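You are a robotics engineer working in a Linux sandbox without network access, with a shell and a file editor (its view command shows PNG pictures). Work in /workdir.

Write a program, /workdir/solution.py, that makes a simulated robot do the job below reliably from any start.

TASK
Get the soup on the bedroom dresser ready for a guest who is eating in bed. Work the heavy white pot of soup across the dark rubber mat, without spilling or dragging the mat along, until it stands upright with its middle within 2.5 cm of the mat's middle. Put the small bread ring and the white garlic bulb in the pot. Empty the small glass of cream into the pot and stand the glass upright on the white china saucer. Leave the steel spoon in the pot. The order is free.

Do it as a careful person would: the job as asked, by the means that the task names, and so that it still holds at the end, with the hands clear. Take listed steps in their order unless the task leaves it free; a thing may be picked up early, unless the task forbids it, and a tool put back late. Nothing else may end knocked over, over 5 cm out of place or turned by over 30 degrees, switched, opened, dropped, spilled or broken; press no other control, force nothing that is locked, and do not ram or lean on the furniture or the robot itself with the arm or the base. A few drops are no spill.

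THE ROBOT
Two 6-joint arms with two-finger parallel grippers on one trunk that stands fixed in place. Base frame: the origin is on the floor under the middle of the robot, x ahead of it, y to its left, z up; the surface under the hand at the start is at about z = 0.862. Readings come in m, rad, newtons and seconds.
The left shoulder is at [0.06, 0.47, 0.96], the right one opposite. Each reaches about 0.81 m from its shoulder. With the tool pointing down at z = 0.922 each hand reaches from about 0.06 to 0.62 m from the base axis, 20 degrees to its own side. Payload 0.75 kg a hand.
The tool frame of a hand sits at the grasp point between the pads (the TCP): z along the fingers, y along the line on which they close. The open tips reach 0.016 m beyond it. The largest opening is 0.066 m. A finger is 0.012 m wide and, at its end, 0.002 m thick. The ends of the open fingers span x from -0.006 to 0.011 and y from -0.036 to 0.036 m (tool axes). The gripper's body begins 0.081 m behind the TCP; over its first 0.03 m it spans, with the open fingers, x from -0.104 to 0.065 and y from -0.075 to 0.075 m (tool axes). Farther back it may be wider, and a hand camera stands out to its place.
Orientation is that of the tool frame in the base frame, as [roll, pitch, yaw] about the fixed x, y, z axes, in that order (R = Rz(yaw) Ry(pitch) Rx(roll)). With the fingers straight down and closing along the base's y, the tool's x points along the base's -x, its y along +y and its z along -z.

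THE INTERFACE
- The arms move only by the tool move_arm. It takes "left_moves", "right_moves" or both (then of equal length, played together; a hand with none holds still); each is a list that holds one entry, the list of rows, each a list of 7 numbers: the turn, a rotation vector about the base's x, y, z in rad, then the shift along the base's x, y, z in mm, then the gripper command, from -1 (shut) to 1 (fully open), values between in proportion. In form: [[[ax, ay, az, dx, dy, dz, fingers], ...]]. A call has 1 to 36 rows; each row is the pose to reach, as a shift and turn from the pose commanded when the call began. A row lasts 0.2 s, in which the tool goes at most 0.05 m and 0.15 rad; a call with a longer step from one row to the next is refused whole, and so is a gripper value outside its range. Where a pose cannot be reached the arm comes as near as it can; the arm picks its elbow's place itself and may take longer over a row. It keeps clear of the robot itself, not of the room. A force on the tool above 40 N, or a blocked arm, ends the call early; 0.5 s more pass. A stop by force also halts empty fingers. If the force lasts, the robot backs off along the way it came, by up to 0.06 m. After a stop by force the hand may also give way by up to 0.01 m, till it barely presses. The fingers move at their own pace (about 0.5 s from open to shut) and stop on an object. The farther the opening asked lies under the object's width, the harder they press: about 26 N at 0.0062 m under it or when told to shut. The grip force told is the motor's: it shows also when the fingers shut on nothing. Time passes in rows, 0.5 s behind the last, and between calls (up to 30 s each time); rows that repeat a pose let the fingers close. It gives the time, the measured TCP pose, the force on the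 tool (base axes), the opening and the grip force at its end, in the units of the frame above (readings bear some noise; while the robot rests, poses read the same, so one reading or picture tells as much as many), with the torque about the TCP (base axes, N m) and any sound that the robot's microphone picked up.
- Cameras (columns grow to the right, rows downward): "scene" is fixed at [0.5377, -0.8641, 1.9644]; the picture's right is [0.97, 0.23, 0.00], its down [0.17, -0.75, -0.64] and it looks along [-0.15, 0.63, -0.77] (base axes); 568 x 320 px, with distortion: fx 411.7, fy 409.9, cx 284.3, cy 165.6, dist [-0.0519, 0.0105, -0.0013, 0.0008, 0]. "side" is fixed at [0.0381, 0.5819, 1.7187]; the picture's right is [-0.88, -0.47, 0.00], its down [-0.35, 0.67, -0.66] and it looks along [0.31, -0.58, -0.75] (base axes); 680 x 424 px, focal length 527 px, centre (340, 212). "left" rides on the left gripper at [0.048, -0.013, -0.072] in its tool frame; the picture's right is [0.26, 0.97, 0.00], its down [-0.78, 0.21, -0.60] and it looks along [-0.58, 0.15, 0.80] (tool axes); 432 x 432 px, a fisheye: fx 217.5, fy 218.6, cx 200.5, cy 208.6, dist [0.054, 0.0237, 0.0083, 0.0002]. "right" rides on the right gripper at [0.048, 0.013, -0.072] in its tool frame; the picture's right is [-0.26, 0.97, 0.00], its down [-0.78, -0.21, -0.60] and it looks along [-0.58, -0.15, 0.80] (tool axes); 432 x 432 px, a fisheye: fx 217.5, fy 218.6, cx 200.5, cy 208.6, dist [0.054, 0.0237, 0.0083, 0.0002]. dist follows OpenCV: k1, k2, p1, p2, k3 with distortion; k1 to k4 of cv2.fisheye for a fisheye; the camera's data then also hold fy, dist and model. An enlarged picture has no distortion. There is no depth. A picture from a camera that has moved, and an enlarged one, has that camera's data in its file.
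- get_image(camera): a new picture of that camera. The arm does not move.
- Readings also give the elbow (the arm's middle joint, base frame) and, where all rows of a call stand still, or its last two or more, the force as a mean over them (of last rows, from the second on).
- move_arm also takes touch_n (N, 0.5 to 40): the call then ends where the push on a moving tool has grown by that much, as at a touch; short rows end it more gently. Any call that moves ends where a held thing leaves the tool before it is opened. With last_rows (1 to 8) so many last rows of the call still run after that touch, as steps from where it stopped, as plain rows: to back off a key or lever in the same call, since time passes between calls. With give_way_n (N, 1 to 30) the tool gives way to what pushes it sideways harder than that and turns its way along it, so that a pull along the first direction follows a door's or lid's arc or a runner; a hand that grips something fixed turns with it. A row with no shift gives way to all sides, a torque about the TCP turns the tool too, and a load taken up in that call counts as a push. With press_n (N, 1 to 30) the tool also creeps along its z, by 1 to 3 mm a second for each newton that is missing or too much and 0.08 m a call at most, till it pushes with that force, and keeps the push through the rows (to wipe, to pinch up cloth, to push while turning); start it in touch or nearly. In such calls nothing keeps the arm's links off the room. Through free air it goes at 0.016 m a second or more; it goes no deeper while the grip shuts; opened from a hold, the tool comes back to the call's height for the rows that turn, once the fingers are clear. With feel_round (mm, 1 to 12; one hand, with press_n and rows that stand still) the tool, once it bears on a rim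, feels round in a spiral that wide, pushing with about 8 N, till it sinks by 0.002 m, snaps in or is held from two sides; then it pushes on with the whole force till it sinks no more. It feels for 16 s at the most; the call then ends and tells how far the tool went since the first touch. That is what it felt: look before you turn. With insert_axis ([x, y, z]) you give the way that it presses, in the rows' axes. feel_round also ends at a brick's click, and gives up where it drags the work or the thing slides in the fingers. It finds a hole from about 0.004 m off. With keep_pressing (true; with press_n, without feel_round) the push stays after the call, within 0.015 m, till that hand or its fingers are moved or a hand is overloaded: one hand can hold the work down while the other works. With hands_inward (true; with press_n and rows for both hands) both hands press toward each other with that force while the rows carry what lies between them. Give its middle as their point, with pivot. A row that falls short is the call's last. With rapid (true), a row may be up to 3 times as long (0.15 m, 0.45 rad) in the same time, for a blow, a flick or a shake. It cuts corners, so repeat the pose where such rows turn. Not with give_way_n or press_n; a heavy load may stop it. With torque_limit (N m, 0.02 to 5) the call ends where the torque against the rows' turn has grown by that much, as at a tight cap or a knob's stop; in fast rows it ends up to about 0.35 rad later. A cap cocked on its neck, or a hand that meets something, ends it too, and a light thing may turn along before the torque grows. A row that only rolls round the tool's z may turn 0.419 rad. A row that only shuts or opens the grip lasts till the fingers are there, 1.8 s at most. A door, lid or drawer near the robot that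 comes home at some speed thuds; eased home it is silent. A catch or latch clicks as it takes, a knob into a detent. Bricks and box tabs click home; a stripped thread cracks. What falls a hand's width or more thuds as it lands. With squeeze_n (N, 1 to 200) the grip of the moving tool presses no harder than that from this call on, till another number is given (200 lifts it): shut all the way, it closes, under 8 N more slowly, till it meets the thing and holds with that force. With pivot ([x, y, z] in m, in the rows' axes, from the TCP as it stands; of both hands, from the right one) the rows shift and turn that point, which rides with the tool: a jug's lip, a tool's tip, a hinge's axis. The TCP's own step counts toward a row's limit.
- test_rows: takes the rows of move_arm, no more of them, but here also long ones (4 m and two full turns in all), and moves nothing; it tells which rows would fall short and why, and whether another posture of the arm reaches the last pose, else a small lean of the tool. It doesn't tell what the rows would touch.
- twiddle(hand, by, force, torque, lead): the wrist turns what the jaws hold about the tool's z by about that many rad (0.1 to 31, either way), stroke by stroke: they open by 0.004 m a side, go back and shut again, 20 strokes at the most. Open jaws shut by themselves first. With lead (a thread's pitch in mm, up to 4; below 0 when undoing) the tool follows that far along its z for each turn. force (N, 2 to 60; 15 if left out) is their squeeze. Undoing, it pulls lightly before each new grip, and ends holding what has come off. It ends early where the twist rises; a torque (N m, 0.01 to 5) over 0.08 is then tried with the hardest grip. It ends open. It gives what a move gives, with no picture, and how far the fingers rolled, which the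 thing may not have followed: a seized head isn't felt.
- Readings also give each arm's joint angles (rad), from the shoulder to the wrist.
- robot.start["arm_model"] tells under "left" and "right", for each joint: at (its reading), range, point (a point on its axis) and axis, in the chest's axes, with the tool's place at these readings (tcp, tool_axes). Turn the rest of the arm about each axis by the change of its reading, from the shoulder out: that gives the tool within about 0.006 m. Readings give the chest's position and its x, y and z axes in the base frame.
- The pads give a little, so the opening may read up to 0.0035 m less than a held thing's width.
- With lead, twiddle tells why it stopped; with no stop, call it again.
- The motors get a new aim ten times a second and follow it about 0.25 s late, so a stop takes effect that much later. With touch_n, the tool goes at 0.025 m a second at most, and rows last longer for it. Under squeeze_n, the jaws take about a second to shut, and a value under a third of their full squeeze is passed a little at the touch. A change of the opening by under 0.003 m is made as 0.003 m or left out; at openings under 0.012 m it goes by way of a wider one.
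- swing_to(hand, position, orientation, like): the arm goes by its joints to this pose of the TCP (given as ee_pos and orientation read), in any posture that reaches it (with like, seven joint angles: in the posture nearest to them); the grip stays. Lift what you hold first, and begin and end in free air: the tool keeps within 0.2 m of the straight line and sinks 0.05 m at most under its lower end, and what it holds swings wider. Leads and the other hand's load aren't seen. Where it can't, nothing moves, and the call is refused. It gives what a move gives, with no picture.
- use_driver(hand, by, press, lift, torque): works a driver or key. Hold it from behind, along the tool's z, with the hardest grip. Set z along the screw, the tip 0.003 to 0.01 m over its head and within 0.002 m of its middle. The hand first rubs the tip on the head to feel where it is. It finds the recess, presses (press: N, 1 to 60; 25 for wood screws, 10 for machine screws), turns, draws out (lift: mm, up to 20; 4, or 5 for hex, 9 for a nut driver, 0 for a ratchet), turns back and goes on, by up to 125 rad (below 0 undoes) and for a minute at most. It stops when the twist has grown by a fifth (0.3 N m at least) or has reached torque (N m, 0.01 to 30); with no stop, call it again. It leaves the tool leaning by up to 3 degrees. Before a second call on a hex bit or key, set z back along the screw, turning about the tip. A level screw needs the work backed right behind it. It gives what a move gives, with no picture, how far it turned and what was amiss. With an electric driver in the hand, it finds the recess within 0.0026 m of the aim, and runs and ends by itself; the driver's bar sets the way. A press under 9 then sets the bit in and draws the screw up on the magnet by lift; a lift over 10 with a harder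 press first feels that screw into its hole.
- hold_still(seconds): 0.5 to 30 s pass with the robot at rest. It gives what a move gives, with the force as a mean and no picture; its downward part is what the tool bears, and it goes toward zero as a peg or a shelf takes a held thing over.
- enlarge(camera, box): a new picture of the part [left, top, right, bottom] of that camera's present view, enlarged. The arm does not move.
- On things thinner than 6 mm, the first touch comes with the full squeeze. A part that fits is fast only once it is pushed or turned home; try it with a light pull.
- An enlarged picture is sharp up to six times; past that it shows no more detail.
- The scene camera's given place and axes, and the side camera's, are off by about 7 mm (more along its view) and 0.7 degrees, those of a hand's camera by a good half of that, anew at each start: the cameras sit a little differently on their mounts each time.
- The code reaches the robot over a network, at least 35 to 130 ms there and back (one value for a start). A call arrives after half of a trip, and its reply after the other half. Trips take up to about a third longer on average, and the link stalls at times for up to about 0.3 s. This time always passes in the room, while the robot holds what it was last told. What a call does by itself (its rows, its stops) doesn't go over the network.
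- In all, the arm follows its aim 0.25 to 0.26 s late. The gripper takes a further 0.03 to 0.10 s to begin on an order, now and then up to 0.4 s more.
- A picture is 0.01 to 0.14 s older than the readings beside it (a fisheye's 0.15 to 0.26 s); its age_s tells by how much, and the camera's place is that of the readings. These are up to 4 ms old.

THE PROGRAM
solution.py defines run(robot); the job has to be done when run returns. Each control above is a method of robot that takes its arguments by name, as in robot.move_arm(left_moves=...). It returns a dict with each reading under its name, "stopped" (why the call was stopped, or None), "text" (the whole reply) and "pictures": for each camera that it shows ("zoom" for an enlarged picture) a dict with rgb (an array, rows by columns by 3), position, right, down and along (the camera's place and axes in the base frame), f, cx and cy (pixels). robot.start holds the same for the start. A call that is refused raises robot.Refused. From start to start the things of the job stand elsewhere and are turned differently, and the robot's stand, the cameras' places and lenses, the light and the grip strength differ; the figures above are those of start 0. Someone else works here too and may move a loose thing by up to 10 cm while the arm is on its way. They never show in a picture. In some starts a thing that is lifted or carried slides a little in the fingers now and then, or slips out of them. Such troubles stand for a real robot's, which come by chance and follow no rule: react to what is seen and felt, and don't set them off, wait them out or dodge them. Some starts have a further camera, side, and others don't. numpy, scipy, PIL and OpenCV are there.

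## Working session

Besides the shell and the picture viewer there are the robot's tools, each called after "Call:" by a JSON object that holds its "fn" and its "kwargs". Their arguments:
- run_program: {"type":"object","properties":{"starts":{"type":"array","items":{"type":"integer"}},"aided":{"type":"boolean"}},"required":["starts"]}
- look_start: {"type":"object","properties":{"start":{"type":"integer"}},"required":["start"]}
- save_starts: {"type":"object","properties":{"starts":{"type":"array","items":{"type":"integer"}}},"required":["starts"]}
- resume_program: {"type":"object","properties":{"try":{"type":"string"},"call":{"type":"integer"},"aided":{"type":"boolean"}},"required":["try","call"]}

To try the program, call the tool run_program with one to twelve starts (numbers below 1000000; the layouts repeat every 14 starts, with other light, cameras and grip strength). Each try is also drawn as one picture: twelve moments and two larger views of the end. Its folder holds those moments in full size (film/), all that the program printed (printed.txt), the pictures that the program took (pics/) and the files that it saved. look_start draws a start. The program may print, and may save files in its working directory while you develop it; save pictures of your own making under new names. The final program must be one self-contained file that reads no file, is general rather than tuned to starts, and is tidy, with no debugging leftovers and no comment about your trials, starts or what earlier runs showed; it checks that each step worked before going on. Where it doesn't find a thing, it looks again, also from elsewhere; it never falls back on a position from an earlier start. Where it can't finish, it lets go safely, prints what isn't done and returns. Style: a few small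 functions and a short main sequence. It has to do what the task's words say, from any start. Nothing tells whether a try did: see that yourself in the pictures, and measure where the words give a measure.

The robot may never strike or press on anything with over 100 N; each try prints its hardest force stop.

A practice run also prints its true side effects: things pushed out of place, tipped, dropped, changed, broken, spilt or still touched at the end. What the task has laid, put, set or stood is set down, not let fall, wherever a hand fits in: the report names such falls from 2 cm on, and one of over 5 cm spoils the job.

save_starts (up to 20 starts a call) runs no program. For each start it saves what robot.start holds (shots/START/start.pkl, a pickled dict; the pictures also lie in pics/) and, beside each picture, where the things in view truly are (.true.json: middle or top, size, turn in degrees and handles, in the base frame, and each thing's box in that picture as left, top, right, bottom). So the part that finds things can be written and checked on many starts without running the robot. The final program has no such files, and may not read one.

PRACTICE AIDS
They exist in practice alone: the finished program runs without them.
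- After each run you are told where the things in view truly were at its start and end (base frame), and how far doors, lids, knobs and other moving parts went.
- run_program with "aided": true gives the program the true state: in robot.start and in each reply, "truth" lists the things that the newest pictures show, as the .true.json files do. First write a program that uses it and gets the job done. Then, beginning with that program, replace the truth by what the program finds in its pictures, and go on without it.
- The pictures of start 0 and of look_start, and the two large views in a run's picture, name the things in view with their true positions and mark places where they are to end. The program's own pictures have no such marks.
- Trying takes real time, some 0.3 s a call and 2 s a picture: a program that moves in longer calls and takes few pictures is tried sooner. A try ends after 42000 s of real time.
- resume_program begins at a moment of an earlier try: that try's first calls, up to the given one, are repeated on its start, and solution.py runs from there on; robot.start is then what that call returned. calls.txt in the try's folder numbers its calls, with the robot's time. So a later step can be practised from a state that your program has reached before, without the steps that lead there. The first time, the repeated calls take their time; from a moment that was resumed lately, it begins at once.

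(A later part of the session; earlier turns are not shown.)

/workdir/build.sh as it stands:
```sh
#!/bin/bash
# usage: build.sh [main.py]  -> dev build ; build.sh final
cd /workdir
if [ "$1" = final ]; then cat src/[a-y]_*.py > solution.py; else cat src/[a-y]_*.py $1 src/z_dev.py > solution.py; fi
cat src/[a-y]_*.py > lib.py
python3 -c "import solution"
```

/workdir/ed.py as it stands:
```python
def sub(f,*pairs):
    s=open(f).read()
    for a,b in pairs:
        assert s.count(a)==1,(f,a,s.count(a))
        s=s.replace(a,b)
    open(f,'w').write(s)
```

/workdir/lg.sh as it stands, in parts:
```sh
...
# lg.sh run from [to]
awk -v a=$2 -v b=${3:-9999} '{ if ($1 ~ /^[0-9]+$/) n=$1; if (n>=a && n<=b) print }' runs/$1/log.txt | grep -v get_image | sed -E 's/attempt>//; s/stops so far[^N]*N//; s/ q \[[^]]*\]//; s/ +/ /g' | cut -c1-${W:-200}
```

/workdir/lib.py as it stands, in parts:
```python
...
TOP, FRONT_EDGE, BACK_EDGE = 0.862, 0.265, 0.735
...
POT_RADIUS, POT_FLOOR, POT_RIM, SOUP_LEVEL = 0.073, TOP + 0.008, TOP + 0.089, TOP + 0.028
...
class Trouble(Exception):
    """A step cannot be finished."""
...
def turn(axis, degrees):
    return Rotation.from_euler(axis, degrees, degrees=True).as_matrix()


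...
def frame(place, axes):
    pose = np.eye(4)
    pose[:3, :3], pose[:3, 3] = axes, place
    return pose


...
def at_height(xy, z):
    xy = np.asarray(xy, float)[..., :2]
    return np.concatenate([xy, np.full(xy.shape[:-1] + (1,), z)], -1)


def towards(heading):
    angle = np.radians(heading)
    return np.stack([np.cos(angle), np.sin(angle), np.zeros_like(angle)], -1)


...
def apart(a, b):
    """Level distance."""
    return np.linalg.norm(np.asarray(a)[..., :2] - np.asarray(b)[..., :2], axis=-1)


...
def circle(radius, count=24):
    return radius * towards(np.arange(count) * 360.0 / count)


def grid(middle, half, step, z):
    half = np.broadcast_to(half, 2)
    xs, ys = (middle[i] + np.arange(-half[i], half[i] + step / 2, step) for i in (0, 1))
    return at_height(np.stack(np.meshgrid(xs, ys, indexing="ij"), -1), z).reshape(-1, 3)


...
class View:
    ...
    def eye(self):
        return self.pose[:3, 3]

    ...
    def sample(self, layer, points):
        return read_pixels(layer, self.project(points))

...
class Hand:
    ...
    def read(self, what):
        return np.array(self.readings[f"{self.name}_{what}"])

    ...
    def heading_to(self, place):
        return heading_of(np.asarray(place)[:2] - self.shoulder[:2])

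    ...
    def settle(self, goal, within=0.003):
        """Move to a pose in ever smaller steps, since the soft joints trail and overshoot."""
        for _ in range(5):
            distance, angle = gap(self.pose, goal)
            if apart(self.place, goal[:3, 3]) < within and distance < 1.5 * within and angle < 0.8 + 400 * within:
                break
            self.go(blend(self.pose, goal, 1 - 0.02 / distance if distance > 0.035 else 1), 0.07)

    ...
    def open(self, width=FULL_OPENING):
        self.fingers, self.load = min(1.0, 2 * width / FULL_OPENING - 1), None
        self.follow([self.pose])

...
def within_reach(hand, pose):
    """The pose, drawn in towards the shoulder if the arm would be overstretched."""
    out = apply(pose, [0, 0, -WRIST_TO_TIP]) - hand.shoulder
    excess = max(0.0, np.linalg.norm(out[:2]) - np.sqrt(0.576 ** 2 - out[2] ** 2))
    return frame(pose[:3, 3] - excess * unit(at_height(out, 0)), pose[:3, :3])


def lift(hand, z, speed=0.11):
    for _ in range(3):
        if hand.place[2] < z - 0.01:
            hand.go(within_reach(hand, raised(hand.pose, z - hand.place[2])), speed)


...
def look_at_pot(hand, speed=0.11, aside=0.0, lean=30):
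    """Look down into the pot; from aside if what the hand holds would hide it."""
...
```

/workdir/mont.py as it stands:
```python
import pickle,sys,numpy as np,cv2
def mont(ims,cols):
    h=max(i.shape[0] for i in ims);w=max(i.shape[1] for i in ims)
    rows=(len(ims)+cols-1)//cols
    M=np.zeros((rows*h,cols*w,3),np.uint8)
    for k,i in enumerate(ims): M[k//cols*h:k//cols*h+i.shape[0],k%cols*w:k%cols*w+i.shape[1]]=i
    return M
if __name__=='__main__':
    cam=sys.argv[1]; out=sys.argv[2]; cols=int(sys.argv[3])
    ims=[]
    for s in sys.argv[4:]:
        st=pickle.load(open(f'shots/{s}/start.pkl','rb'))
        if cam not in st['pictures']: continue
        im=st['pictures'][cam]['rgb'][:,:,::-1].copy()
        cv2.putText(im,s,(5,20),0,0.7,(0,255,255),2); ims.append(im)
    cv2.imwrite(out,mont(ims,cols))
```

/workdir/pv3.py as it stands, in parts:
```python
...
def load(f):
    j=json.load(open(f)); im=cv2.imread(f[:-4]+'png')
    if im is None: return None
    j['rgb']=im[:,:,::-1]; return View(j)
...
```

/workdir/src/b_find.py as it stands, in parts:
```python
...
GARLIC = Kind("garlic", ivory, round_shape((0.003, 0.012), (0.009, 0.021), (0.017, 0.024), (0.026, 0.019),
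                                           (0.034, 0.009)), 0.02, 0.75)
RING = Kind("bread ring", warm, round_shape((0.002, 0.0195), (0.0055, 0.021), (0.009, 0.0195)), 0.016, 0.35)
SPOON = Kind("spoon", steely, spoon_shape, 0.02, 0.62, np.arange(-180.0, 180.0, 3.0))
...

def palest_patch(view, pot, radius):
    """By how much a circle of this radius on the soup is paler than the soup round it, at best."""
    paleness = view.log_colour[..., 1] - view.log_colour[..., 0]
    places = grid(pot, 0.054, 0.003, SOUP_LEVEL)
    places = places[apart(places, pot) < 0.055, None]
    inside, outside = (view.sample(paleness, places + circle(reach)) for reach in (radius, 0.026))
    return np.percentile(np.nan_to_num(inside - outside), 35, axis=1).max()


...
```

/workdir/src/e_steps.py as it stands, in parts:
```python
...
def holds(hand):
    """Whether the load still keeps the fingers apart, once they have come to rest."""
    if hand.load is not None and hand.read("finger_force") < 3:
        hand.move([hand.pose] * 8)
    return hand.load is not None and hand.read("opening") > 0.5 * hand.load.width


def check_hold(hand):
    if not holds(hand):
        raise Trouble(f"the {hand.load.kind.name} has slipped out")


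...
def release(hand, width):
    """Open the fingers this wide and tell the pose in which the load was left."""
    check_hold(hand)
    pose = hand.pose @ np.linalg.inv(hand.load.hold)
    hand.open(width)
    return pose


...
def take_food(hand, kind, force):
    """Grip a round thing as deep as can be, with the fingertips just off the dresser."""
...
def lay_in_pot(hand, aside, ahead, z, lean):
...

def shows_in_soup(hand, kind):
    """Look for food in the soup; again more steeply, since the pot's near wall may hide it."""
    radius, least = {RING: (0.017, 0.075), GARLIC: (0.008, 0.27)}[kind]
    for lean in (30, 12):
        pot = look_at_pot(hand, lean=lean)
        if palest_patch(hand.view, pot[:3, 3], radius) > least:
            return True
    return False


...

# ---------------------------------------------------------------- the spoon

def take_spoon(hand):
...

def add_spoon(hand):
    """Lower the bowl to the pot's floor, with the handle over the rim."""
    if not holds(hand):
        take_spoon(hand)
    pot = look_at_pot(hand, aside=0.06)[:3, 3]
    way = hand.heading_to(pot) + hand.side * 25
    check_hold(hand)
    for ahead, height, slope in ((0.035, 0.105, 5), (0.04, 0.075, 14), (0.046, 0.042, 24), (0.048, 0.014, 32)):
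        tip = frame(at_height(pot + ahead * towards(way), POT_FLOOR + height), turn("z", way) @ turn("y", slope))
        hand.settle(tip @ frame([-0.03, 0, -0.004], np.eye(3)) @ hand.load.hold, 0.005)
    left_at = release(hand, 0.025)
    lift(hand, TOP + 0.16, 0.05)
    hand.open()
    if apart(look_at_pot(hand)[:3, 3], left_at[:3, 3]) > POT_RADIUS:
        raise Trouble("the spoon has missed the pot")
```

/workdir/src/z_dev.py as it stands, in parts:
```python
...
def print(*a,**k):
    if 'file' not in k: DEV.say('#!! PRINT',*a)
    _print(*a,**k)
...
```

```bash
cd /workdir && ls runs | tail -12; grep -n 'add_spoon' runs/046_start42/log.txt | head -1; grep -v get_image runs/046_start42/log.txt | awk '/add_spoon/{f=1} f' | sed -E 's/attempt>//; s/stops so far[^N]*N//; s/ +/ /g' | cut -c1-230 | grep -v touch_down | head -120
```

```text
043_start66
043_start67
043_start68
043_start69
044_start42
044_start66
045_start42
045_start46
045_start61
046_start42
046_start46
046_start61
353:303 438.2 add_spoon>take_spoon>open r 1 d [0.0, 0.0, 0.0] tip [ 0.3925 -0.0715  1.0438] e [0, 0, 0] F [12.6, 18.5, 6.6] o 0.0658 0.1 q [0.98, 0.25, 1.32, -0.27, 1.12, 0.43]
303 438.2 add_spoon>take_spoon>open r 1 d [0.0, 0.0, 0.0] tip [ 0.3925 -0.0715 1.0438] e [0, 0, 0] F [12.6, 18.5, 6.6] o 0.0658 0.1 q [0.98, 0.25, 1.32, -0.27, 1.12, 0.43]
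304 441.0 add_spoon>take_spoon>look_closely>travel r 11 d [164.0, -104.0, -36.5] tip [ 0.5492 -0.1799 1.0209] e [-3, -1, 4] F [-21.6, -16.1, -9.3] o 0.0658 0.0 q [0.65, 0.51, 0.98, -0.32, 1.28, 0.64]
305 443.2 add_spoon>take_spoon>look_closely>travel>settle r 8 d [-2.7, -2.6, -82.5] tip [ 0.5471 -0.1845 0.945 ] e [-4, -5, -2] F [3.5, 3.0, 7.7] o 0.0658 0.1 q [0.64, 0.52, 1.22, -0.33, 1.06, 0.73]
306 444.6 add_spoon>take_spoon>look_closely>travel>settle r 4 d [-0.3, 2.1, -26.3] tip [ 0.5483 -0.1833 0.9193] e [-4, -4, -8] F [4.1, 2.8, 6.9] o 0.0658 0.1 q [0.64, 0.55, 1.25, -0.34, 1.0, 0.73]
# locate spoon 0.80 [ 0.6413 -0.1868] -0.3 err [-2. 0.] z 0.866 yaw -90.0 tilt 0
308 447.6 add_spoon>take_spoon>open r 1 d [0.0, 0.0, 0.0] tip [ 0.5478 -0.1828 0.9173] e [0, 1, -2] F [-3.7, -3.4, 3.7] o 0.0322 0.1 q [0.64, 0.55, 1.26, -0.34, 1.0, 0.73]
317 457.4 add_spoon>take_spoon>grasp>shut r 3 d [0.0, 0.0, 0.0] tip [ 0.5363 -0.1879 0.8653] e [-1, 3, 0] F [3.2, 4.6, 9.9] o 0.0084 33.3 q [0.63, 0.59, 1.35, -0.3, 0.91, 0.73]
318 459.2 add_spoon>take_spoon>grasp>lift r 6 d [3.3, 2.3, 50.6] tip [ 0.5337 -0.1929 0.878 ] e [-3, -5, -17] F [-1.7, 0.3, -9.6] o 0.0084 33.5 q [0.63, 0.58, 1.31, -0.29, 0.99, 0.7]
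319 461.2 add_spoon>take_spoon>grasp>lift r 5 d [0.0, 0.0, 17.3] tip [ 0.5352 -0.1911 0.8956] e [1, 2, 0] F [10.7, 8.4, 3.4] o 0.0 26.2 q [0.63, 0.56, 1.28, -0.28, 1.03, 0.69] stopped in row 5 (right hand): the held thing left the
#!! PRINT add_spoon: the right hand was stopped in row 5 (right hand): the held thing left the tool; the commanded pose is now the measured one
320 462.2 let_go>open r 1 d [0.0, 0.0, 0.0] tip [ 0.5337 -0.1925 0.8952] e [-1, -1, 0] F [-11.0, -7.7, -4.4] o 0.036 0.1 q [0.63, 0.56, 1.28, -0.28, 1.04, 0.69]
321 465.1 let_go>lift r 12 d [2.0, 1.4, 125.1] tip [ 0.5382 -0.187 1.0221] e [5, 6, 0] F [-20.8, -14.6, -11.2] o 0.036 0.0 q [0.63, 0.55, 0.89, -0.24, 1.43, 0.58]
322 466.1 add_spoon>take_spoon>open r 1 d [0.0, 0.0, 0.0] tip [ 0.5377 -0.1869 1.0249] e [0, 0, 3] F [-11.0, -7.7, -3.9] o 0.0661 0.0 q [0.63, 0.55, 0.88, -0.24, 1.43, 0.58]
323 470.0 add_spoon>take_spoon>look_closely>sightings>travel r 16 d [-267.7, 17.0, 146.3] tip [ 0.2758 -0.163 1.1612] e [6, 7, 1] F [1.9, -0.3, -9.4] o 0.0661 0.0 q [1.17, -0.1, 1.36, -0.4, 1.57, 0.82]
# locate spoon 0.89 [ 0.6428 -0.1911] -0.7 err [4. 4.] z 0.866 yaw -91.0 tilt 0
325 475.0 add_spoon>take_spoon>look_closely>travel r 16 d [272.0, -23.4, -153.5] tip [ 0.5415 -0.1939 1.0186] e [-1, -4, 2] F [-19.2, -12.8, -7.7] o 0.0661 0.1 q [0.63, 0.43, 1.12, -0.3, 1.2, 0.68]
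326 477.2 add_spoon>take_spoon>look_closely>travel>settle r 8 d [-3.9, -0.4, -80.2] tip [ 0.5404 -0.197 0.9443] e [-2, -6, -3] F [4.5, 1.8, 7.6] o 0.0661 0.1 q [0.63, 0.47, 1.3, -0.33, 1.02, 0.73]
327 478.6 add_spoon>take_spoon>look_closely>travel>settle r 4 d [-2.0, 3.9, -24.3] tip [ 0.5385 -0.1938 0.9193] e [-4, -4, -8] F [-1.3, -1.7, 4.8] o 0.0661 0.1 q [0.64, 0.5, 1.33, -0.34, 0.98, 0.75]
# locate spoon 0.80 [ 0.635 -0.195] -1.3 err [-3. 0.] z 0.866 yaw -91.0 tilt 0
329 480.6 add_spoon>take_spoon>open r 1 d [0.0, 0.0, 0.0] tip [ 0.5386 -0.1938 0.9176] e [0, 0, -2] F [-8.0, -5.2, 1.8] o 0.0301 0.2 q [0.64, 0.51, 1.33, -0.34, 0.98, 0.75]
338 489.9 add_spoon>take_spoon>grasp>shut r 3 d [0.0, 0.0, 0.0] tip [ 0.5311 -0.1949 0.8693] e [0, 2, 0] F [5.8, 4.9, 11.6] o 0.0084 33.3 q [0.63, 0.56, 1.4, -0.31, 0.9, 0.76]
339 491.7 add_spoon>take_spoon>grasp>lift r 6 d [5.6, 3.9, 54.0] tip [ 0.5305 -0.197 0.8837] e [-1, -2, -16] F [-1.1, 0.0, -10.2] o 0.0084 33.5 q [0.62, 0.55, 1.35, -0.3, 0.97, 0.73]
340 493.1 add_spoon>take_spoon>grasp>lift r 4 d [0.0, 0.0, 15.5] tip [ 0.5318 -0.1963 0.9002] e [1, 1, 1] F [-0.6, -1.5, -11.2] o 0.0084 33.3 q [0.62, 0.54, 1.32, -0.29, 1.01, 0.71]
342 495.8 add_spoon>look_at_pot>look_closely>travel>lift r 8 d [1.9, 1.3, 114.8] tip [ 0.5374 -0.1901 1.003 ] e [6, 6, -14] F [13.5, 11.3, 6.9] o 0.0 25.0 q [0.62, 0.5, 1.04, -0.25, 1.3, 0.63] stopped in row 6 (right hand): the he
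#!! PRINT add_spoon: the right hand was stopped in row 6 (right hand): the held thing left the tool; the commanded pose is now the measured one
343 496.7 let_go>open r 1 d [0.0, 0.0, 0.0] tip [ 0.536 -0.191 1.0024] e [-1, -1, -1] F [-2.3, -0.9, -1.3] o 0.036 0.1 q [0.62, 0.5, 1.04, -0.25, 1.31, 0.63]
344 498.2 let_go>lift r 4 d [2.6, 1.8, 14.8] tip [ 0.5384 -0.1899 1.0242] e [2, 1, 2] F [-22.1, -16.0, -10.6] o 0.036 0.0 q [0.62, 0.5, 0.96, -0.25, 1.36, 0.62]
345 499.2 add_spoon>take_spoon>open r 1 d [0.0, 0.0, 0.0] tip [ 0.5381 -0.1893 1.0242] e [0, 1, 0] F [-6.8, -5.6, -1.3] o 0.0661 0.0 q [0.62, 0.51, 0.96, -0.25, 1.37, 0.61]
346 503.0 add_spoon>take_spoon>look_closely>sightings>travel r 16 d [-270.3, 14.1, 148.1] tip [ 0.2735 -0.1679 1.1601] e [4, 2, 0] F [1.5, 0.3, -9.9] o 0.0661 0.1 q [1.17, -0.12, 1.38, -0.39, 1.57, 0.82]
# locate spoon 0.89 [ 0.6117 -0.1922] -1.3 err [-2. 4.] z 0.866 yaw -92.0 tilt 0
348 507.9 add_spoon>take_spoon>look_closely>travel r 16 d [262.5, -19.6, -153.8] tip [ 0.5277 -0.193 1.0188] e [-4, -3, 2] F [-22.9, -15.1, -10.7] o 0.0661 0.0 q [0.61, 0.5, 0.96, -0.19, 1.41, 0.62]
349 510.1 add_spoon>take_spoon>look_closely>travel>settle r 8 d [-1.7, -1.2, -79.9] tip [ 0.5281 -0.1958 0.9447] e [-3, -5, -2] F [1.3, 2.0, 5.8] o 0.0661 0.1 q [0.61, 0.53, 1.17, -0.21, 1.22, 0.66]
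350 511.5 add_spoon>take_spoon>look_closely>travel>settle r 4 d [-0.5, 2.7, -24.0] tip [ 0.5279 -0.1943 0.9214] e [-4, -4, -6] F [3.9, 2.9, 6.4] o 0.0661 0.0 q [0.61, 0.55, 1.2, -0.22, 1.17, 0.66]
# locate spoon 0.89 [ 0.6128 -0.1956] -2.0 err [-1. 1.] z 0.866 yaw -92.0 tilt 0
352 513.4 add_spoon>take_spoon>open r 1 d [0.0, 0.0, 0.0] tip [ 0.5276 -0.1946 0.9201] e [0, 0, -1] F [5.7, 3.2, 6.4] o 0.0301 0.1 q [0.61, 0.55, 1.21, -0.22, 1.16, 0.66]
360 522.0 add_spoon>take_spoon>grasp>shut r 3 d [0.0, 0.0, 0.0] tip [ 0.5173 -0.191 0.8683] e [-1, 4, 0] F [6.7, 6.9, 12.6] o 0.0077 33.2 q [0.63, 0.57, 1.36, -0.24, 0.99, 0.72]
361 523.7 add_spoon>take_spoon>grasp>lift r 6 d [4.5, 3.1, 51.8] tip [ 0.5147 -0.195 0.8818] e [-3, -4, -16] F [-2.0, -0.9, -10.8] o 0.0077 33.5 q [0.62, 0.56, 1.32, -0.23, 1.06, 0.7]
362 525.3 add_spoon>take_spoon>grasp>lift r 5 d [0.0, 0.0, 16.5] tip [ 0.5153 -0.1944 0.8991] e [1, 1, 1] F [-1.4, -1.1, -10.2] o 0.0077 32.7 q [0.62, 0.55, 1.29, -0.22, 1.11, 0.68]
364 527.7 add_spoon>look_at_pot>look_closely>travel>lift r 8 d [1.7, 1.2, 110.0] tip [ 0.5211 -0.1894 1.0317] e [6, 5, 15] F [-21.1, -15.2, -11.7] o 0.0077 33.1 q [0.62, 0.52, 0.88, -0.2, 1.5, 0.6]
365 530.5 add_spoon>look_at_pot>look_closely>travel r 11 d [-103.3, 68.6, 16.9] tip [ 0.4279 -0.1169 1.0357] e [10, 4, -10] F [15.6, 16.8, 4.0] o 0.0077 33.3 q [0.83, 0.17, 1.48, -0.17, 0.96, 0.27]
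# locate pot 1.00 [ 0.4222 -0.0467] 0.0 err [-1. 6.] z 0.908 yaw 0.0 tilt 0
367 533.2 add_spoon>settle r 9 d [-67.0, 32.2, -45.9] tip [ 0.3516 -0.092 1.0055] e [-5, -2, 8] F [-10.3, -17.4, -8.6] o 0.0077 32.6 q [0.99, 0.26, 1.39, -0.18, 1.25, 0.51]
368 535.0 add_spoon>settle r 4 d [-11.2, 8.2, -17.3] tip [ 0.34 -0.0839 0.9884] e [0, 0, 0] F [-8.8, -16.2, -6.7] o 0.0077 32.9 q [1.01, 0.32, 1.34, -0.16, 1.32, 0.58]
369 536.6 add_spoon>settle r 5 d [9.0, 4.7, -10.6] tip [ 0.3449 -0.0782 0.9804] e [-3, 2, 3] F [-14.1, -18.7, -8.1] o 0.0077 33.2 q [0.96, 0.44, 1.16, -0.06, 1.48, 0.5]
370 538.3 add_spoon>settle r 5 d [15.6, 3.5, -15.2] tip [ 0.3578 -0.0752 0.9666] e [-3, 0, 1] F [-19.0, -23.3, -8.9] o 0.0077 32.9 q [0.92, 0.64, 0.89, 0.01, 1.72, 0.46]
371 539.7 add_spoon>settle r 4 d [12.3, 4.9, -14.1] tip [ 0.3688 -0.0715 0.9551] e [-1, -1, 3] F [-23.3, -27.5, -9.4] o 0.0077 32.9 q [0.88, 0.88, 0.51, 0.07, 1.99, 0.46]
373 540.8 add_spoon>release>open r 1 d [0.0, 0.0, 0.0] tip [ 0.3693 -0.0718 0.9553] e [0, 0, 0] F [-23.2, -27.0, -9.1] o 0.0248 0.0 q [0.88, 0.88, 0.5, 0.08, 2.0, 0.46]
374 542.2 add_spoon>lift r 11 d [-36.1, -41.8, 75.3] tip [ 0.3653 -0.0772 0.9571] e [30, 34, -65] F [-22.5, -27.6, -9.8] o 0.0248 0.1 q [0.88, 0.86, 0.55, 0.08, 2.0, 0.46] stopped in row 4 (right hand): the force on the tool passe
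375 543.6 add_spoon>lift r 10 d [-32.0, -36.2, 69.3] tip [ 0.3635 -0.0787 0.9591] e [28, 33, -63] F [-22.0, -26.5, -10.0] o 0.0248 0.0 q [0.88, 0.84, 0.59, 0.08, 1.98, 0.46] stopped in row 4 (right hand): the force on the tool pas
376 545.1 add_spoon>lift r 10 d [-30.2, -34.7, 67.3] tip [ 0.3606 -0.0819 0.9614] e [25, 29, -61] F [-22.5, -26.6, -8.9] o 0.0248 0.0 q [0.88, 0.82, 0.6, 0.08, 1.99, 0.46] stopped in row 5 (right hand): the force on the tool passe
#!! PRINT add_spoon: the right hand was stopped in row 5 (right hand): the force on the tool passed its limit at 40 N (the readings are from after the stop); the commanded pose is now the measured one
377 546.1 let_go>open r 1 d [0.0, 0.0, 0.0] tip [ 0.3606 -0.0815 0.9612] e [0, 0, 0] F [-6.4, -8.5, -1.0] o 0.0357 0.0 q [0.88, 0.83, 0.6, 0.08, 1.99, 0.46] 
378 548.3 let_go>lift r 8 d [-30.7, -35.5, 65.0] tip [ 0.3331 -0.1129 1.0101] e [1, 2, -12] F [21.1, 24.9, 5.8] o 0.0357 0.0 q [0.88, 0.63, 0.8, 0.08, 2.01, 0.46] 
379 549.5 let_go>lift r 3 d [-4.2, -4.9, 11.9] tip [ 0.3289 -0.1177 1.0218] e [0, 0, 0] F [17.0, 19.6, 4.0] o 0.0357 0.1 q [0.88, 0.6, 0.8, 0.08, 2.04, 0.46] 
380 550.5 add_spoon>take_spoon>open r 1 d [0.0, 0.0, 0.0] tip [ 0.3282 -0.1188 1.0242] e [-1, -1, 2] F [22.4, 26.6, 9.8] o 0.0658 0.1 q [0.88, 0.6, 0.81, 0.08, 2.04, 0.46] 
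381 553.6 add_spoon>take_spoon>look_closely>sightings>travel r 13 d [-58.9, -52.8, 137.3] tip [ 0.2799 -0.1643 1.1597] e [10, 6, 0] F [7.2, 15.7, 13.6] o 0.0658 0.0 q [1.17, -0.09, 1.35, -0.41, 1.58, 0.84] 
# locate spoon 0.57 [ 0.53 -0.2317] -90.3 err [ 58. -189.] z 0.917 yaw -74.0 tilt 32
383 557.3 add_spoon>take_spoon>look_closely>sightings>travel r 10 d [145.3, 40.4, -66.3] tip [ 0.4237 -0.1297 1.1004] e [4, 0, 0] F [-9.2, -8.8, -3.2] o 0.0658 0.1 q [0.88, 0.12, 1.34, -0.32, 1.14, 0.57] 
# locate spoon 0.67 [ 0.4706 -0.2417] 89.7 err [ -1. -199.] z 0.917 yaw -74.0 tilt 32
385 562.8 add_spoon>take_spoon>look_closely>travel r 19 d [46.3, -212.0, -83.4] tip [ 0.4624 -0.3286 1.0295] e [-8, 13, 13] F [-17.4, 0.1, -7.6] o 0.0658 0.2 q [0.07, 0.17, 1.52, 0.55, 1.43, -1.6] 
386 565.0 add_spoon>take_spoon>look_closely>travel>settle r 8 d [-0.8, -10.9, -89.5] tip [ 0.4654 -0.343 0.9448] e [-3, -4, -2] F [3.3, -2.4, 7.3] o 0.0658 0.0 q [0.08, 0.23, 1.7, 0.49, 1.21, -1.68] 
387 566.4 add_spoon>take_spoon>look_closely>travel>settle r 4 d [1.0, 1.1, -21.0] tip [ 0.4662 -0.3423 0.922 ] e [-4, -1, -5] F [4.1, -0.9, 6.2] o 0.0658 0.1 q [0.09, 0.26, 1.72, 0.48, 1.16, -1.7] 
# locate spoon 0.76 [ 0.4361 -0.2411] -179.3 err [ -36. -198.] z 0.917 yaw -74.0 tilt 32
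#!! PRINT add_spoon: the right hand has no reach or no room there
389 568.3 let_go>open r 1 d [0.0, 0.0, 0.0] tip [ 0.4662 -0.3423 0.922 ] e [0, 0, 0] F [3.4, 0.1, 7.8] o 0.0658 0.0 q [0.09, 0.26, 1.72, 0.48, 1.16, -1.7] 
390 570.9 let_go>lift r 10 d [1.0, 0.1, 115.2] tip [ 0.4656 -0.3416 1.0156] e [-1, 1, -6] F [-0.7, 0.1, -9.1] o 0.0658 0.2 q [0.1, 0.19, 1.5, 0.43, 1.42, -1.56] 
391 571.7 add_spoon>take_spoon>open r 1 d [0.0, 0.0, 0.0] tip [ 0.4655 -0.3416 1.0156] e [0, 0, 0] F [-0.7, 1.9, -10.0] o 0.0658 0.2 q [0.1, 0.19, 1.5, 0.43, 1.42, -1.56] 
#!! PRINT add_spoon: the right hand has no reach or no room there
392 572.6 let_go>open r 1 d [0.0, 0.0, 0.0] tip [ 0.4656 -0.3416 1.0156] e [0, 0, 0] F [0.0, 0.3, -9.0] o 0.0658 0.0 q [0.1, 0.19, 1.5, 0.43, 1.42, -1.56] 
393 573.4 add_spoon>take_spoon>open r 1 d [0.0, 0.0, 0.0] tip [ 0.4656 -0.3416 1.0156] e [0, 0, 0] F [-0.2, 0.7, -10.0] o 0.0658 0.0 q [0.1, 0.19, 1.5, 0.43, 1.42, -1.56] 
#!! PRINT add_spoon: the right hand has no reach or no room there
394 574.2 let_go>open r 1 d [0.0, 0.0, 0.0] tip [ 0.4656 -0.3416 1.0156] e [0, 0, 0] F [0.0, 0.6, -9.9] o 0.0658 0.2 q [0.1, 0.19, 1.5, 0.43, 1.42, -1.56] 
395 575.0 let_go>open r 1 d [0.0, 0.0, 0.0] tip [ 0.4656 -0.3416 1.0156] e [0, 0, 0] F [-1.1, 1.6, -9.9] o 0.0658 0.1 q [0.1, 0.19, 1.5, 0.43, 1.42, -1.56] 
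#!! PRINT Not done: add spoon
396 579.4 centre_pot>pot_is_centred>seek>sightings>travel r 19 d [1.6, 0.5, -13.5] tip [ 0.4625 -0.3483 1.0113] e [-3, -7, -4] F [-15.3, -6.4, -7.7] o 0.0658 0.1 q [0.32, 0.12, 1.54, -0.07, 1.31, -0.02] 
397 583.1 centre_pot>pot_is_centred>seek>sightings>travel r 16 d [-188.9, 186.5, 145.1] tip [ 0.2816 -0.165 1.1538] e [12, 5, -6] F [-4.8, -14.7, -13.8] o 0.0658 0.0 q [1.15, -0.06, 1.32, -0.39, 1.62, 0.79] 
# locate pot 0.96 [ 0.4222 -0.0478] 0.0 err [-1. 5.] z 0.908 yaw 0.0 tilt 0
# locate mat 1.00 [ 0.4183 -0.05 ] -0.7 err [-3. 4.] z 0.864 yaw -91.0 tilt 0
400 587.5 park>travel r 11 d [-31.6, -185.0, 6.2] tip [ 0.2449 -0.341 1.165 ] e [-5, 9, 5] F [9.5, 8.6, 10.3] o 0.0658 0.1 q [0.58, -0.37, 1.53, -0.0, 1.92, 0.05] 
```

```bash
cd /workdir && cat pv2.py; cat devlib.py; cat pv4.py; cat ed.py
```

```text
import glob,json,numpy as np,cv2,sys
from mont import mont
ims=[]
for d in sys.argv[1:]:
    row=[]
    for f in sorted(glob.glob(f'runs/{d}/pics/*_right.json')):
        j=json.load(open(f)); p=np.array(j['position']); a=np.array(j['along'])
        n=int(f.split('/')[-1][:3])
        if n>170 and 1.06<p[2]<1.13 and p[1]>-.23 and p[0]>.27:
            im=cv2.imread(f[:-4]+'png')[20:260,80:320].copy(); cv2.putText(im,d[-2:]+' '+str(n),(3,14),0,.5,(0,255,255),1); row.append(im)
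    row=(row+[np.zeros((240,240,3),np.uint8)]*6)[:6]; ims+=row
cv2.imwrite('view/pv2.png',mont(ims,6))
import pickle, time
import numpy as np, cv2
from scipy.spatial.transform import Rotation as Rot

class Cam:
    def __init__(s,pic):
        s.rgb=pic['rgb']; s.p=np.array(pic['position'],float)
        s.R=np.array([pic['right'],pic['down'],pic['along']],float)
        s.f=np.array([pic['f'],pic.get('fy',pic['f'])]); s.c=np.array([pic['cx'],pic['cy']])
        s.model=pic.get('model'); s.k=np.array(pic.get('dist',np.zeros(5)),float)
    def project(s,pts):
        c=(np.asarray(pts,float)-s.p)@s.R.T
        if s.model=='fisheye':
            r=np.hypot(c[...,0],c[...,1])+1e-12; t=np.arctan2(r,c[...,2]); t2=t*t
            d=t*(1+t2*(s.k[0]+t2*(s.k[1]+t2*(s.k[2]+t2*s.k[3]))))
            return c[...,:2]*(d/r)[...,None]*s.f+s.c
        x,y=c[...,0]/c[...,2],c[...,1]/c[...,2]; r2=x*x+y*y; k=s.k
        g=1+r2*(k[0]+r2*(k[1]+r2*k[4]))
        return np.stack([x*g+2*k[2]*x*y+k[3]*(r2+2*x*x),y*g+k[2]*(r2+2*y*y)+2*k[3]*x*y],-1)*s.f+s.c
    def ray(s,uv):
        uv=np.asarray(uv,float).reshape(-1,1,2); K=np.array([[s.f[0],0,s.c[0]],[0,s.f[1],s.c[1]],[0,0,1]])
        n=(cv2.fisheye.undistortPoints(uv,K,s.k) if s.model=='fisheye' else cv2.undistortPoints(uv,K,s.k)).reshape(-1,2)
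        return np.c_[n,np.ones(len(n))]@s.R
    def hit(s,uv,z):
        d=s.ray(uv); return s.p+d*((z-s.p[2])/d[:,2])[:,None]

DOWN=Rot.from_euler('xyz',[np.pi,0,np.pi])
def ori(yaw=0,lean=0,spin=0):
    """degrees; heading yaw, fingers leaning forward by lean, spun about the tool's axis"""
    return Rot.from_euler('z',yaw,degrees=True)*Rot.from_euler('y',-lean,degrees=True)*Rot.from_euler('z',spin,degrees=True)*DOWN

class Dev:
    def __init__(s,robot):
        s.r=robot; s.last=robot.start; s.log=[('start',robot.start,None)]; s.T={}; s.upd(robot.start); s.g={'left':1,'right':1}
    def upd(s,r):
        for t in r.get('truth',[]) or []: s.T[t['name']]=t
    def rec(s,tag,r):
        if 'left_ee_pos' in r: s.last=r
        s.upd(r); s.log.append((tag,r,{k:v for k,v in s.last.items() if k not in('pictures','truth')})); return r
    def at(s,n): return np.array(s.T[n].get('centre',s.T[n].get('top')))
    def pos(s,h): return np.array(s.last[h+'_ee_pos'])
    def rot(s,h): return Rot.from_euler('xyz',s.last[h+'_orientation'])
    def say(s,h,tag=''):
        r=s.last; print(tag,h,'t',r['t'],r[h+'_ee_pos'],'F',r[h+'_wrist_force'],'o',r[h+'_opening'],r[h+'_finger_force'],'q',r[h+'_joint angles'],r['stopped'] or '',[l for l in r['text'].split('\n') if not l.startswith(('left_','right_','t:','chest','left joints','right joints','stopped'))] or '')
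    def go(s,h,p,R=None,g=None,step=0.03,turn=0.12,hold=0,tag='',**kw):
        if g is not None: s.g[h]=g
        d=np.array(p)-s.pos(h)
        rv=np.zeros(3) if R is None else (R*s.rot(h).inv()).as_rotvec()
        n=min(36-hold,int(max(np.linalg.norm(d)/step,np.linalg.norm(rv)/turn))+1)
        rows=[[*(rv*k/n),*(d*1000*k/n),s.g[h]] for k in list(range(1,n+1))+[n]*hold]
        r=s.rec('go',s.r.move_arm(**{h+'_moves':[rows]},**kw))
        e=0 if R is None else np.degrees((R*s.rot(h).inv()).magnitude())
        s.say(h,'%s err %s %.1f'%(tag,np.round((s.pos(h)-p)*1000,1),e)); return r
    def grip(s,h,g,**kw):
        s.g[h]=g; r=s.rec('grip',s.r.move_arm(**{h+'_moves':[[[0,0,0,0,0,0,g]]*2]},**kw)); s.say(h,'grip'); return r
    def img(s,c,tag='img'): return Cam(s.rec(tag,s.r.get_image(camera=c))['pictures'][c])
    def zoom(s,c,p,half,tag='zoom'):
        cam=Cam(s.r.start['pictures'][c]); u,v=cam.project(np.array(p)); w=half*cam.f[0]/((np.array(p)-cam.p)@cam.R[2]); H,W=cam.rgb.shape[:2]
        try: return s.rec(tag,s.r.enlarge(camera=c,box=[int(max(0,u-w)),int(max(0,v-w*H/W)),int(min(W,u+w)),int(min(H,v+w*H/W))]))
        except s.r.Refused as e: print('refused',e)
    def save(s): pickle.dump(s.log,open('log.pkl','wb'))
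import pickle,warnings
from lib import *
def score(view,pot,radius):
    paleness=view.log_colour[...,1]-view.log_colour[...,0]
    places=grid(pot,.054,.003,SOUP_LEVEL); places=places[apart(places,pot)<.055,None]
    drops=view.sample(paleness,places+circle(radius))-view.sample(paleness,places+circle(.026))
    return np.percentile(np.nan_to_num(drops),35,axis=1).max()
for d,row in pickle.load(open('/tmp/potviews.pkl','rb')):
    print(d[5:],' '.join('%.2f'%score(v,p,.017) for n,v,p in row[:-3]),' | ',' '.join('%.2f'%score(v,p,.008) for n,v,p in row))
def sub(f,*pairs):
    s=open(f).read()
    for a,b in pairs:
        assert s.count(a)==1,(f,a,s.count(a))
        s=s.replace(a,b)
    open(f,'w').write(s)
```

```bash
cd /workdir && ls runs/046_start42 runs/046_start42/film | head -40; ls runs | awk -F_ '{print $1}' | uniq -c | tail -22 | tr '\n' ' '
```

```text
runs/046_start42:
calls.txt
film
film.png
log.pkl
log.txt
pics
printed.txt
solution.py

runs/046_start42/film:
00_0s.png
01_34s.png
02_64s.png
03_99s.png
04_128s.png
05_166s.png
06_200s.png
07_248s.png
08_310s.png
09_385s.png
10_475s.png
11_587s.png
      7 025       1 026       1 027       1 028       1 029       1 030       1 031       1 032       1 033       1 034       1 035       1 036       1 037       1 038       1 039       1 040       1 041       1 042       7 043       2 044       3 045       3 046 
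```

```bash
cd /workdir && cat pv3.py; ls -la /tmp/potviews.pkl; python3 pv2.py 043_start63 043_start64 043_start65 043_start67 043_start68 && echo ok
```

```text
import glob,json,numpy as np,cv2,sys,pickle,os
from lib import *
def load(f):
    j=json.load(open(f)); im=cv2.imread(f[:-4]+'png')
    if im is None: return None
    j['rgb']=im[:,:,::-1]; return View(j)
out=[]
for d in sorted(sum([glob.glob(f'runs/{r}_*') for r in ('012','013','014','015','016','024','025','043')],[])):
    fs=sorted(glob.glob(f'{d}/pics/*_right.json'))
    if len(fs)<10: continue
    v=load(fs[1])
    if v is None: continue
    wood=wood_colour(v); row=[]
    for f in fs:
        j=json.load(open(f)); p=np.array(j['position']); n=int(f.split('/')[-1][:3])
        if n>170 and 1.06<p[2]<1.13 and p[1]>-.23 and p[0]>.27:
            view=load(f)
            if view is None: continue
            view.log_colour=view.log_colour-wood
            near = grid([0.5, view.eye[1]], [0.21, 0.25], 0.01, TOP)
            w = near[np.abs(view.sample(view.tint, near) + 0.04) < 0.08]
            if len(w) > 100: view.log_colour -= np.median(view.colours(w), 0)
            s,pot,_=locate(view,POT,[.42,-.07],.1)
            row.append((n,view,pot))
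    out.append((d,row))
pickle.dump(out,open('/tmp/potviews.pkl','wb')); print([(d[-2:],len(r)) for d,r in out])
-rw-r--r-- 1 agent agent 507697519 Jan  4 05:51 /tmp/potviews.pkl
ok
```

View /workdir/view/pv2.png

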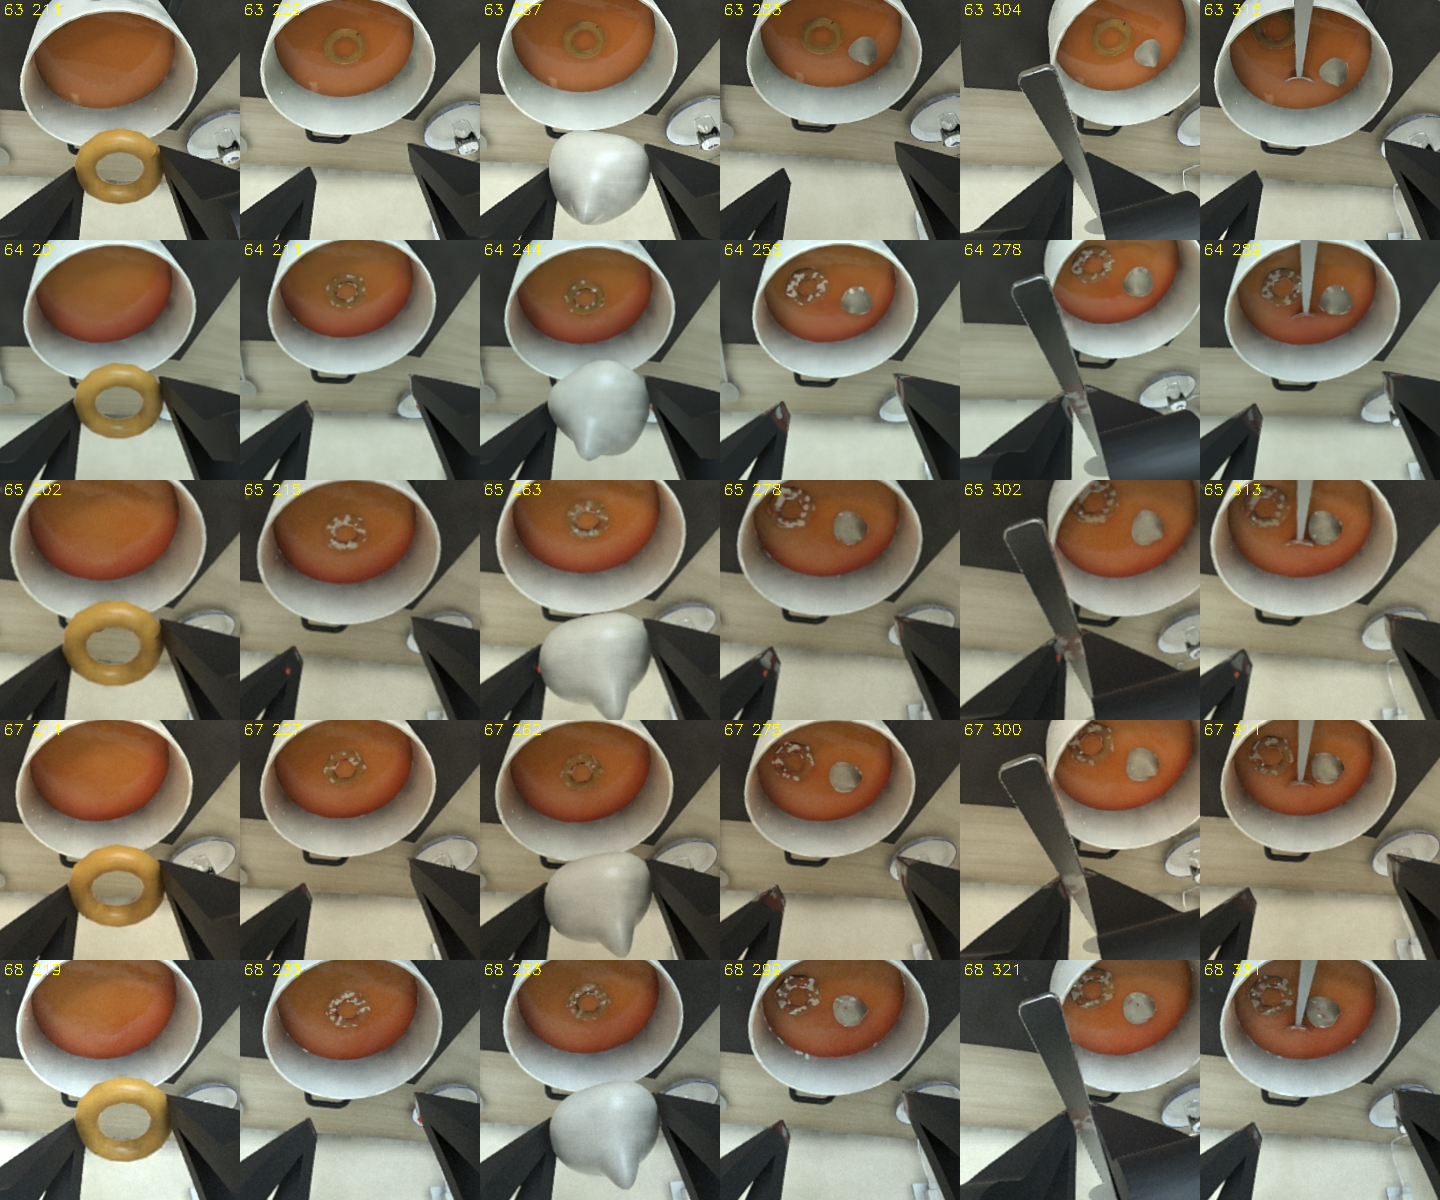

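```bash
cd /workdir && cat > pv5.py <<'EOF'
import pickle,time
from lib import *
def palest(view,inside,outside):
    paleness=view.log_colour[...,1]-view.log_colour[...,0]
    drops=view.sample(paleness,inside)-view.sample(paleness,outside)
    return np.percentile(np.nan_to_num(drops),35,axis=1).max()
def handles(pot):
    at_rim,askew=(a.ravel() for a in np.meshgrid(np.arange(0.,360,2),np.arange(-24.,25,2)))
    rim=at_height(pot+POT_RADIUS*towards(at_rim),POT_RIM)
    dip=at_height(rim-.098*towards(at_rim+askew),SOUP_LEVEL)
    inside=np.linspace(rim,dip,30,axis=1)[:,3:-3]
    sides=.011*towards(at_rim+askew+90)[:,None]*np.resize([1,-1],24)[:,None]
    return inside,inside+sides
for d,row in pickle.load(open('/tmp/potviews.pkl','rb')):
    t=time.time()
    print(d[5:],' '.join('%.2f'%palest(v,*handles(p)) for n,v,p in row), '%.2f'%(time.time()-t))
EOF
python3 pv5.py
```

```text
016_start42 0.01 0.05 0.05 0.06 0.04 0.41 0.27
016_start43 0.03 0.05 0.04 0.05 0.04 0.36 0.24
016_start44 0.03 0.06 0.06 0.04 0.02 0.47 0.25
016_start45 0.04 0.04 0.05 0.06 0.05 0.05 0.41 0.32
016_start46 0.02 0.04 0.04 0.05 0.04 0.30 0.26
016_start47 0.05 0.10 0.11 0.07 0.03 0.44 0.25
016_start48 0.02 0.06 0.04 0.04 0.02 0.52 0.27
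024_start49 0.02 0.07 0.06 0.04 0.11 0.49 0.26
024_start50 0.03 0.05 0.05 0.04 0.05 0.47 0.27
024_start51 0.03 0.05 0.08 0.04 0.02 0.45 0.26
024_start52 0.03 0.07 0.07 0.02 0.04 0.46 0.30
024_start53 0.05 0.05 0.05 0.05 0.04 0.05 0.42 0.34
024_start54 0.04 0.06 0.06 0.06 0.04 0.44 0.30
024_start55 0.02 0.03 0.03 0.03 0.01 0.45 0.29
025_start56 0.03 0.06 0.06 0.07 0.05 0.46 0.29
025_start57 0.04 0.05 0.04 0.03 0.05 0.45 0.28
025_start58 0.04 0.07 0.05 0.07 0.08 0.51 0.28
025_start59 0.02 0.07 0.08 0.03 0.02 0.46 0.26
025_start60 0.14 0.04 0.13 0.15 0.09 0.11 0.65 0.29
025_start61 0.04 0.03 0.04 0.05 0.06 0.43 0.25
025_start62 0.04 0.04 0.05 0.02 0.06 0.44 0.25
043_start63 0.03 0.07 0.07 0.04 0.11 0.50 0.26
043_start64 0.02 0.04 0.04 0.06 0.05 0.40 0.25
043_start65 0.02 0.04 0.04 0.04 0.04 0.33 0.25
043_start66 0.02 0.04 0.05 0.04 0.31 0.19
043_start67 0.03 0.06 0.05 0.06 0.05 0.38 0.23
043_start68 0.04 0.06 0.05 0.04 0.05 0.35 0.24
043_start69 0.02 0.07 0.08 0.05 0.04 0.35 0.25
```

```bash
cd /workdir && python3 - <<'EOF'
from ed import sub
sub('src/b_find.py',('''def palest_patch(view, pot, radius):
    """By how much a circle of this radius on the soup is paler than the soup round it, at best."""
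    paleness = view.log_colour[..., 1] - view.log_colour[..., 0]
    places = grid(pot, 0.054, 0.003, SOUP_LEVEL)
    places = places[apart(places, pot) < 0.055, None]
    inside, outside = (view.sample(paleness, places + circle(reach)) for reach in (radius, 0.026))
    return np.percentile(np.nan_to_num(inside - outside), 35, axis=1).max()
''','''def patches_on_soup(pot, radius):
    """For each place where round food may lie in the soup: points on it and points beside it."""
    places = grid(pot, 0.054, 0.003, SOUP_LEVEL)
    places = places[apart(places, pot) < 0.055, None]
    return places + circle(radius), places + circle(0.026)


def handles_in_soup(pot):
    """For each way in which the spoon may lean from the soup to the rim: points on it and points beside it."""
    bearings, askew = np.reshape(np.meshgrid(np.arange(0.0, 360, 2), np.arange(-24.0, 25, 2)), (2, -1))
    rim = at_height(pot + POT_RADIUS * towards(bearings), POT_RIM)
    dip = at_height(rim - 0.098 * towards(bearings + askew), SOUP_LEVEL)
    points = np.linspace(rim, dip, 30, axis=1)[:, 3:-3]
    return points, points + np.resize([0.011, -0.011], (24, 1)) * towards(bearings + askew + 90)[:, None]


def palest(view, inside, outside):
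    """By how much the best row of points is paler than the points beside it."""
    paleness = view.log_colour[..., 1] - view.log_colour[..., 0]
    drops = view.sample(paleness, inside) - view.sample(paleness, outside)
    return np.percentile(np.nan_to_num(drops), 35, axis=1).max()
'''))
s=open('src/e_steps.py').read()
a=s.index('def shows_in_soup'); b=s.index('# ---------------------------------------------------------------- the spoon')
s=s[:a].rstrip('\n')+'\n\n\n'+s[b:]
a=s.index('def add_spoon')
s=s[:a]+'''def lean_spoon_in_pot(hand):
    """Lower the bowl to the pot's floor, with the handle over the rim."""
    pot = look_at_pot(hand, aside=0.06)[:3, 3]
    way = hand.heading_to(pot) + hand.side * 25
    check_hold(hand)
    for ahead, height, slope in ((0.035, 0.105, 5), (0.04, 0.075, 14), (0.046, 0.042, 24), (0.048, 0.014, 32)):
        tip = frame(at_height(pot + ahead * towards(way), POT_FLOOR + height), turn("z", way) @ turn("y", slope))
        hand.settle(within_reach(hand, tip @ frame([-0.03, 0, -0.004], np.eye(3)) @ hand.load.hold), 0.005)
    release(hand, 0.025)
    lift(hand, TOP + 0.16, 0.05)
    hand.open()


# ---------------------------------------------------------------- adding things to the soup

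def shows_in_soup(hand, kind):
    """Look for a thing in the soup; again more steeply, since the pot's near wall may hide it."""
    for lean in (30, 12):
        pot = look_at_pot(hand, lean=lean)[:3, 3]
        figures, least = {RING: (patches_on_soup(pot, 0.017), 0.075), GARLIC: (patches_on_soup(pot, 0.008), 0.27),
                          SPOON: (handles_in_soup(pot), 0.2)}[kind]
        if palest(hand.view, *figures) > least:
            return True
    return False


def add_to_soup(hand, kind, take, put_in):
    """A thing whose place is no longer known may have slipped into the soup, so look there first."""
    if not holds(hand):
        if kind not in hand.known and shows_in_soup(hand, kind):
            return
        take()
    put_in()
    if not shows_in_soup(hand, kind):
        raise Trouble(f"the {kind.name} does not show in the soup")


def add_ring(hand):
    add_to_soup(hand, RING, lambda: take_food(hand, RING, force=10),
                lambda: lay_in_pot(hand, aside=0, ahead=-0.002, z=SOUP_LEVEL + 0.005, lean=10))


def add_garlic(hand):
    add_to_soup(hand, GARLIC, lambda: take_food(hand, GARLIC, force=16),
                lambda: lay_in_pot(hand, aside=35, ahead=0.025, z=POT_FLOOR + 0.02, lean=16))


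def add_spoon(hand):
    add_to_soup(hand, SPOON, lambda: take_spoon(hand), lambda: lean_spoon_in_pot(hand))


'''
open('src/e_steps.py','w').write(s)
EOF
cat > p6.py <<'EOF'
_pp=palest
def palest(v,a,b):
    s=_pp(v,a,b); print('palest',a.shape[0],round(s,3)); return s


EOF
./build.sh p6.py && echo built
```

```text
built
```

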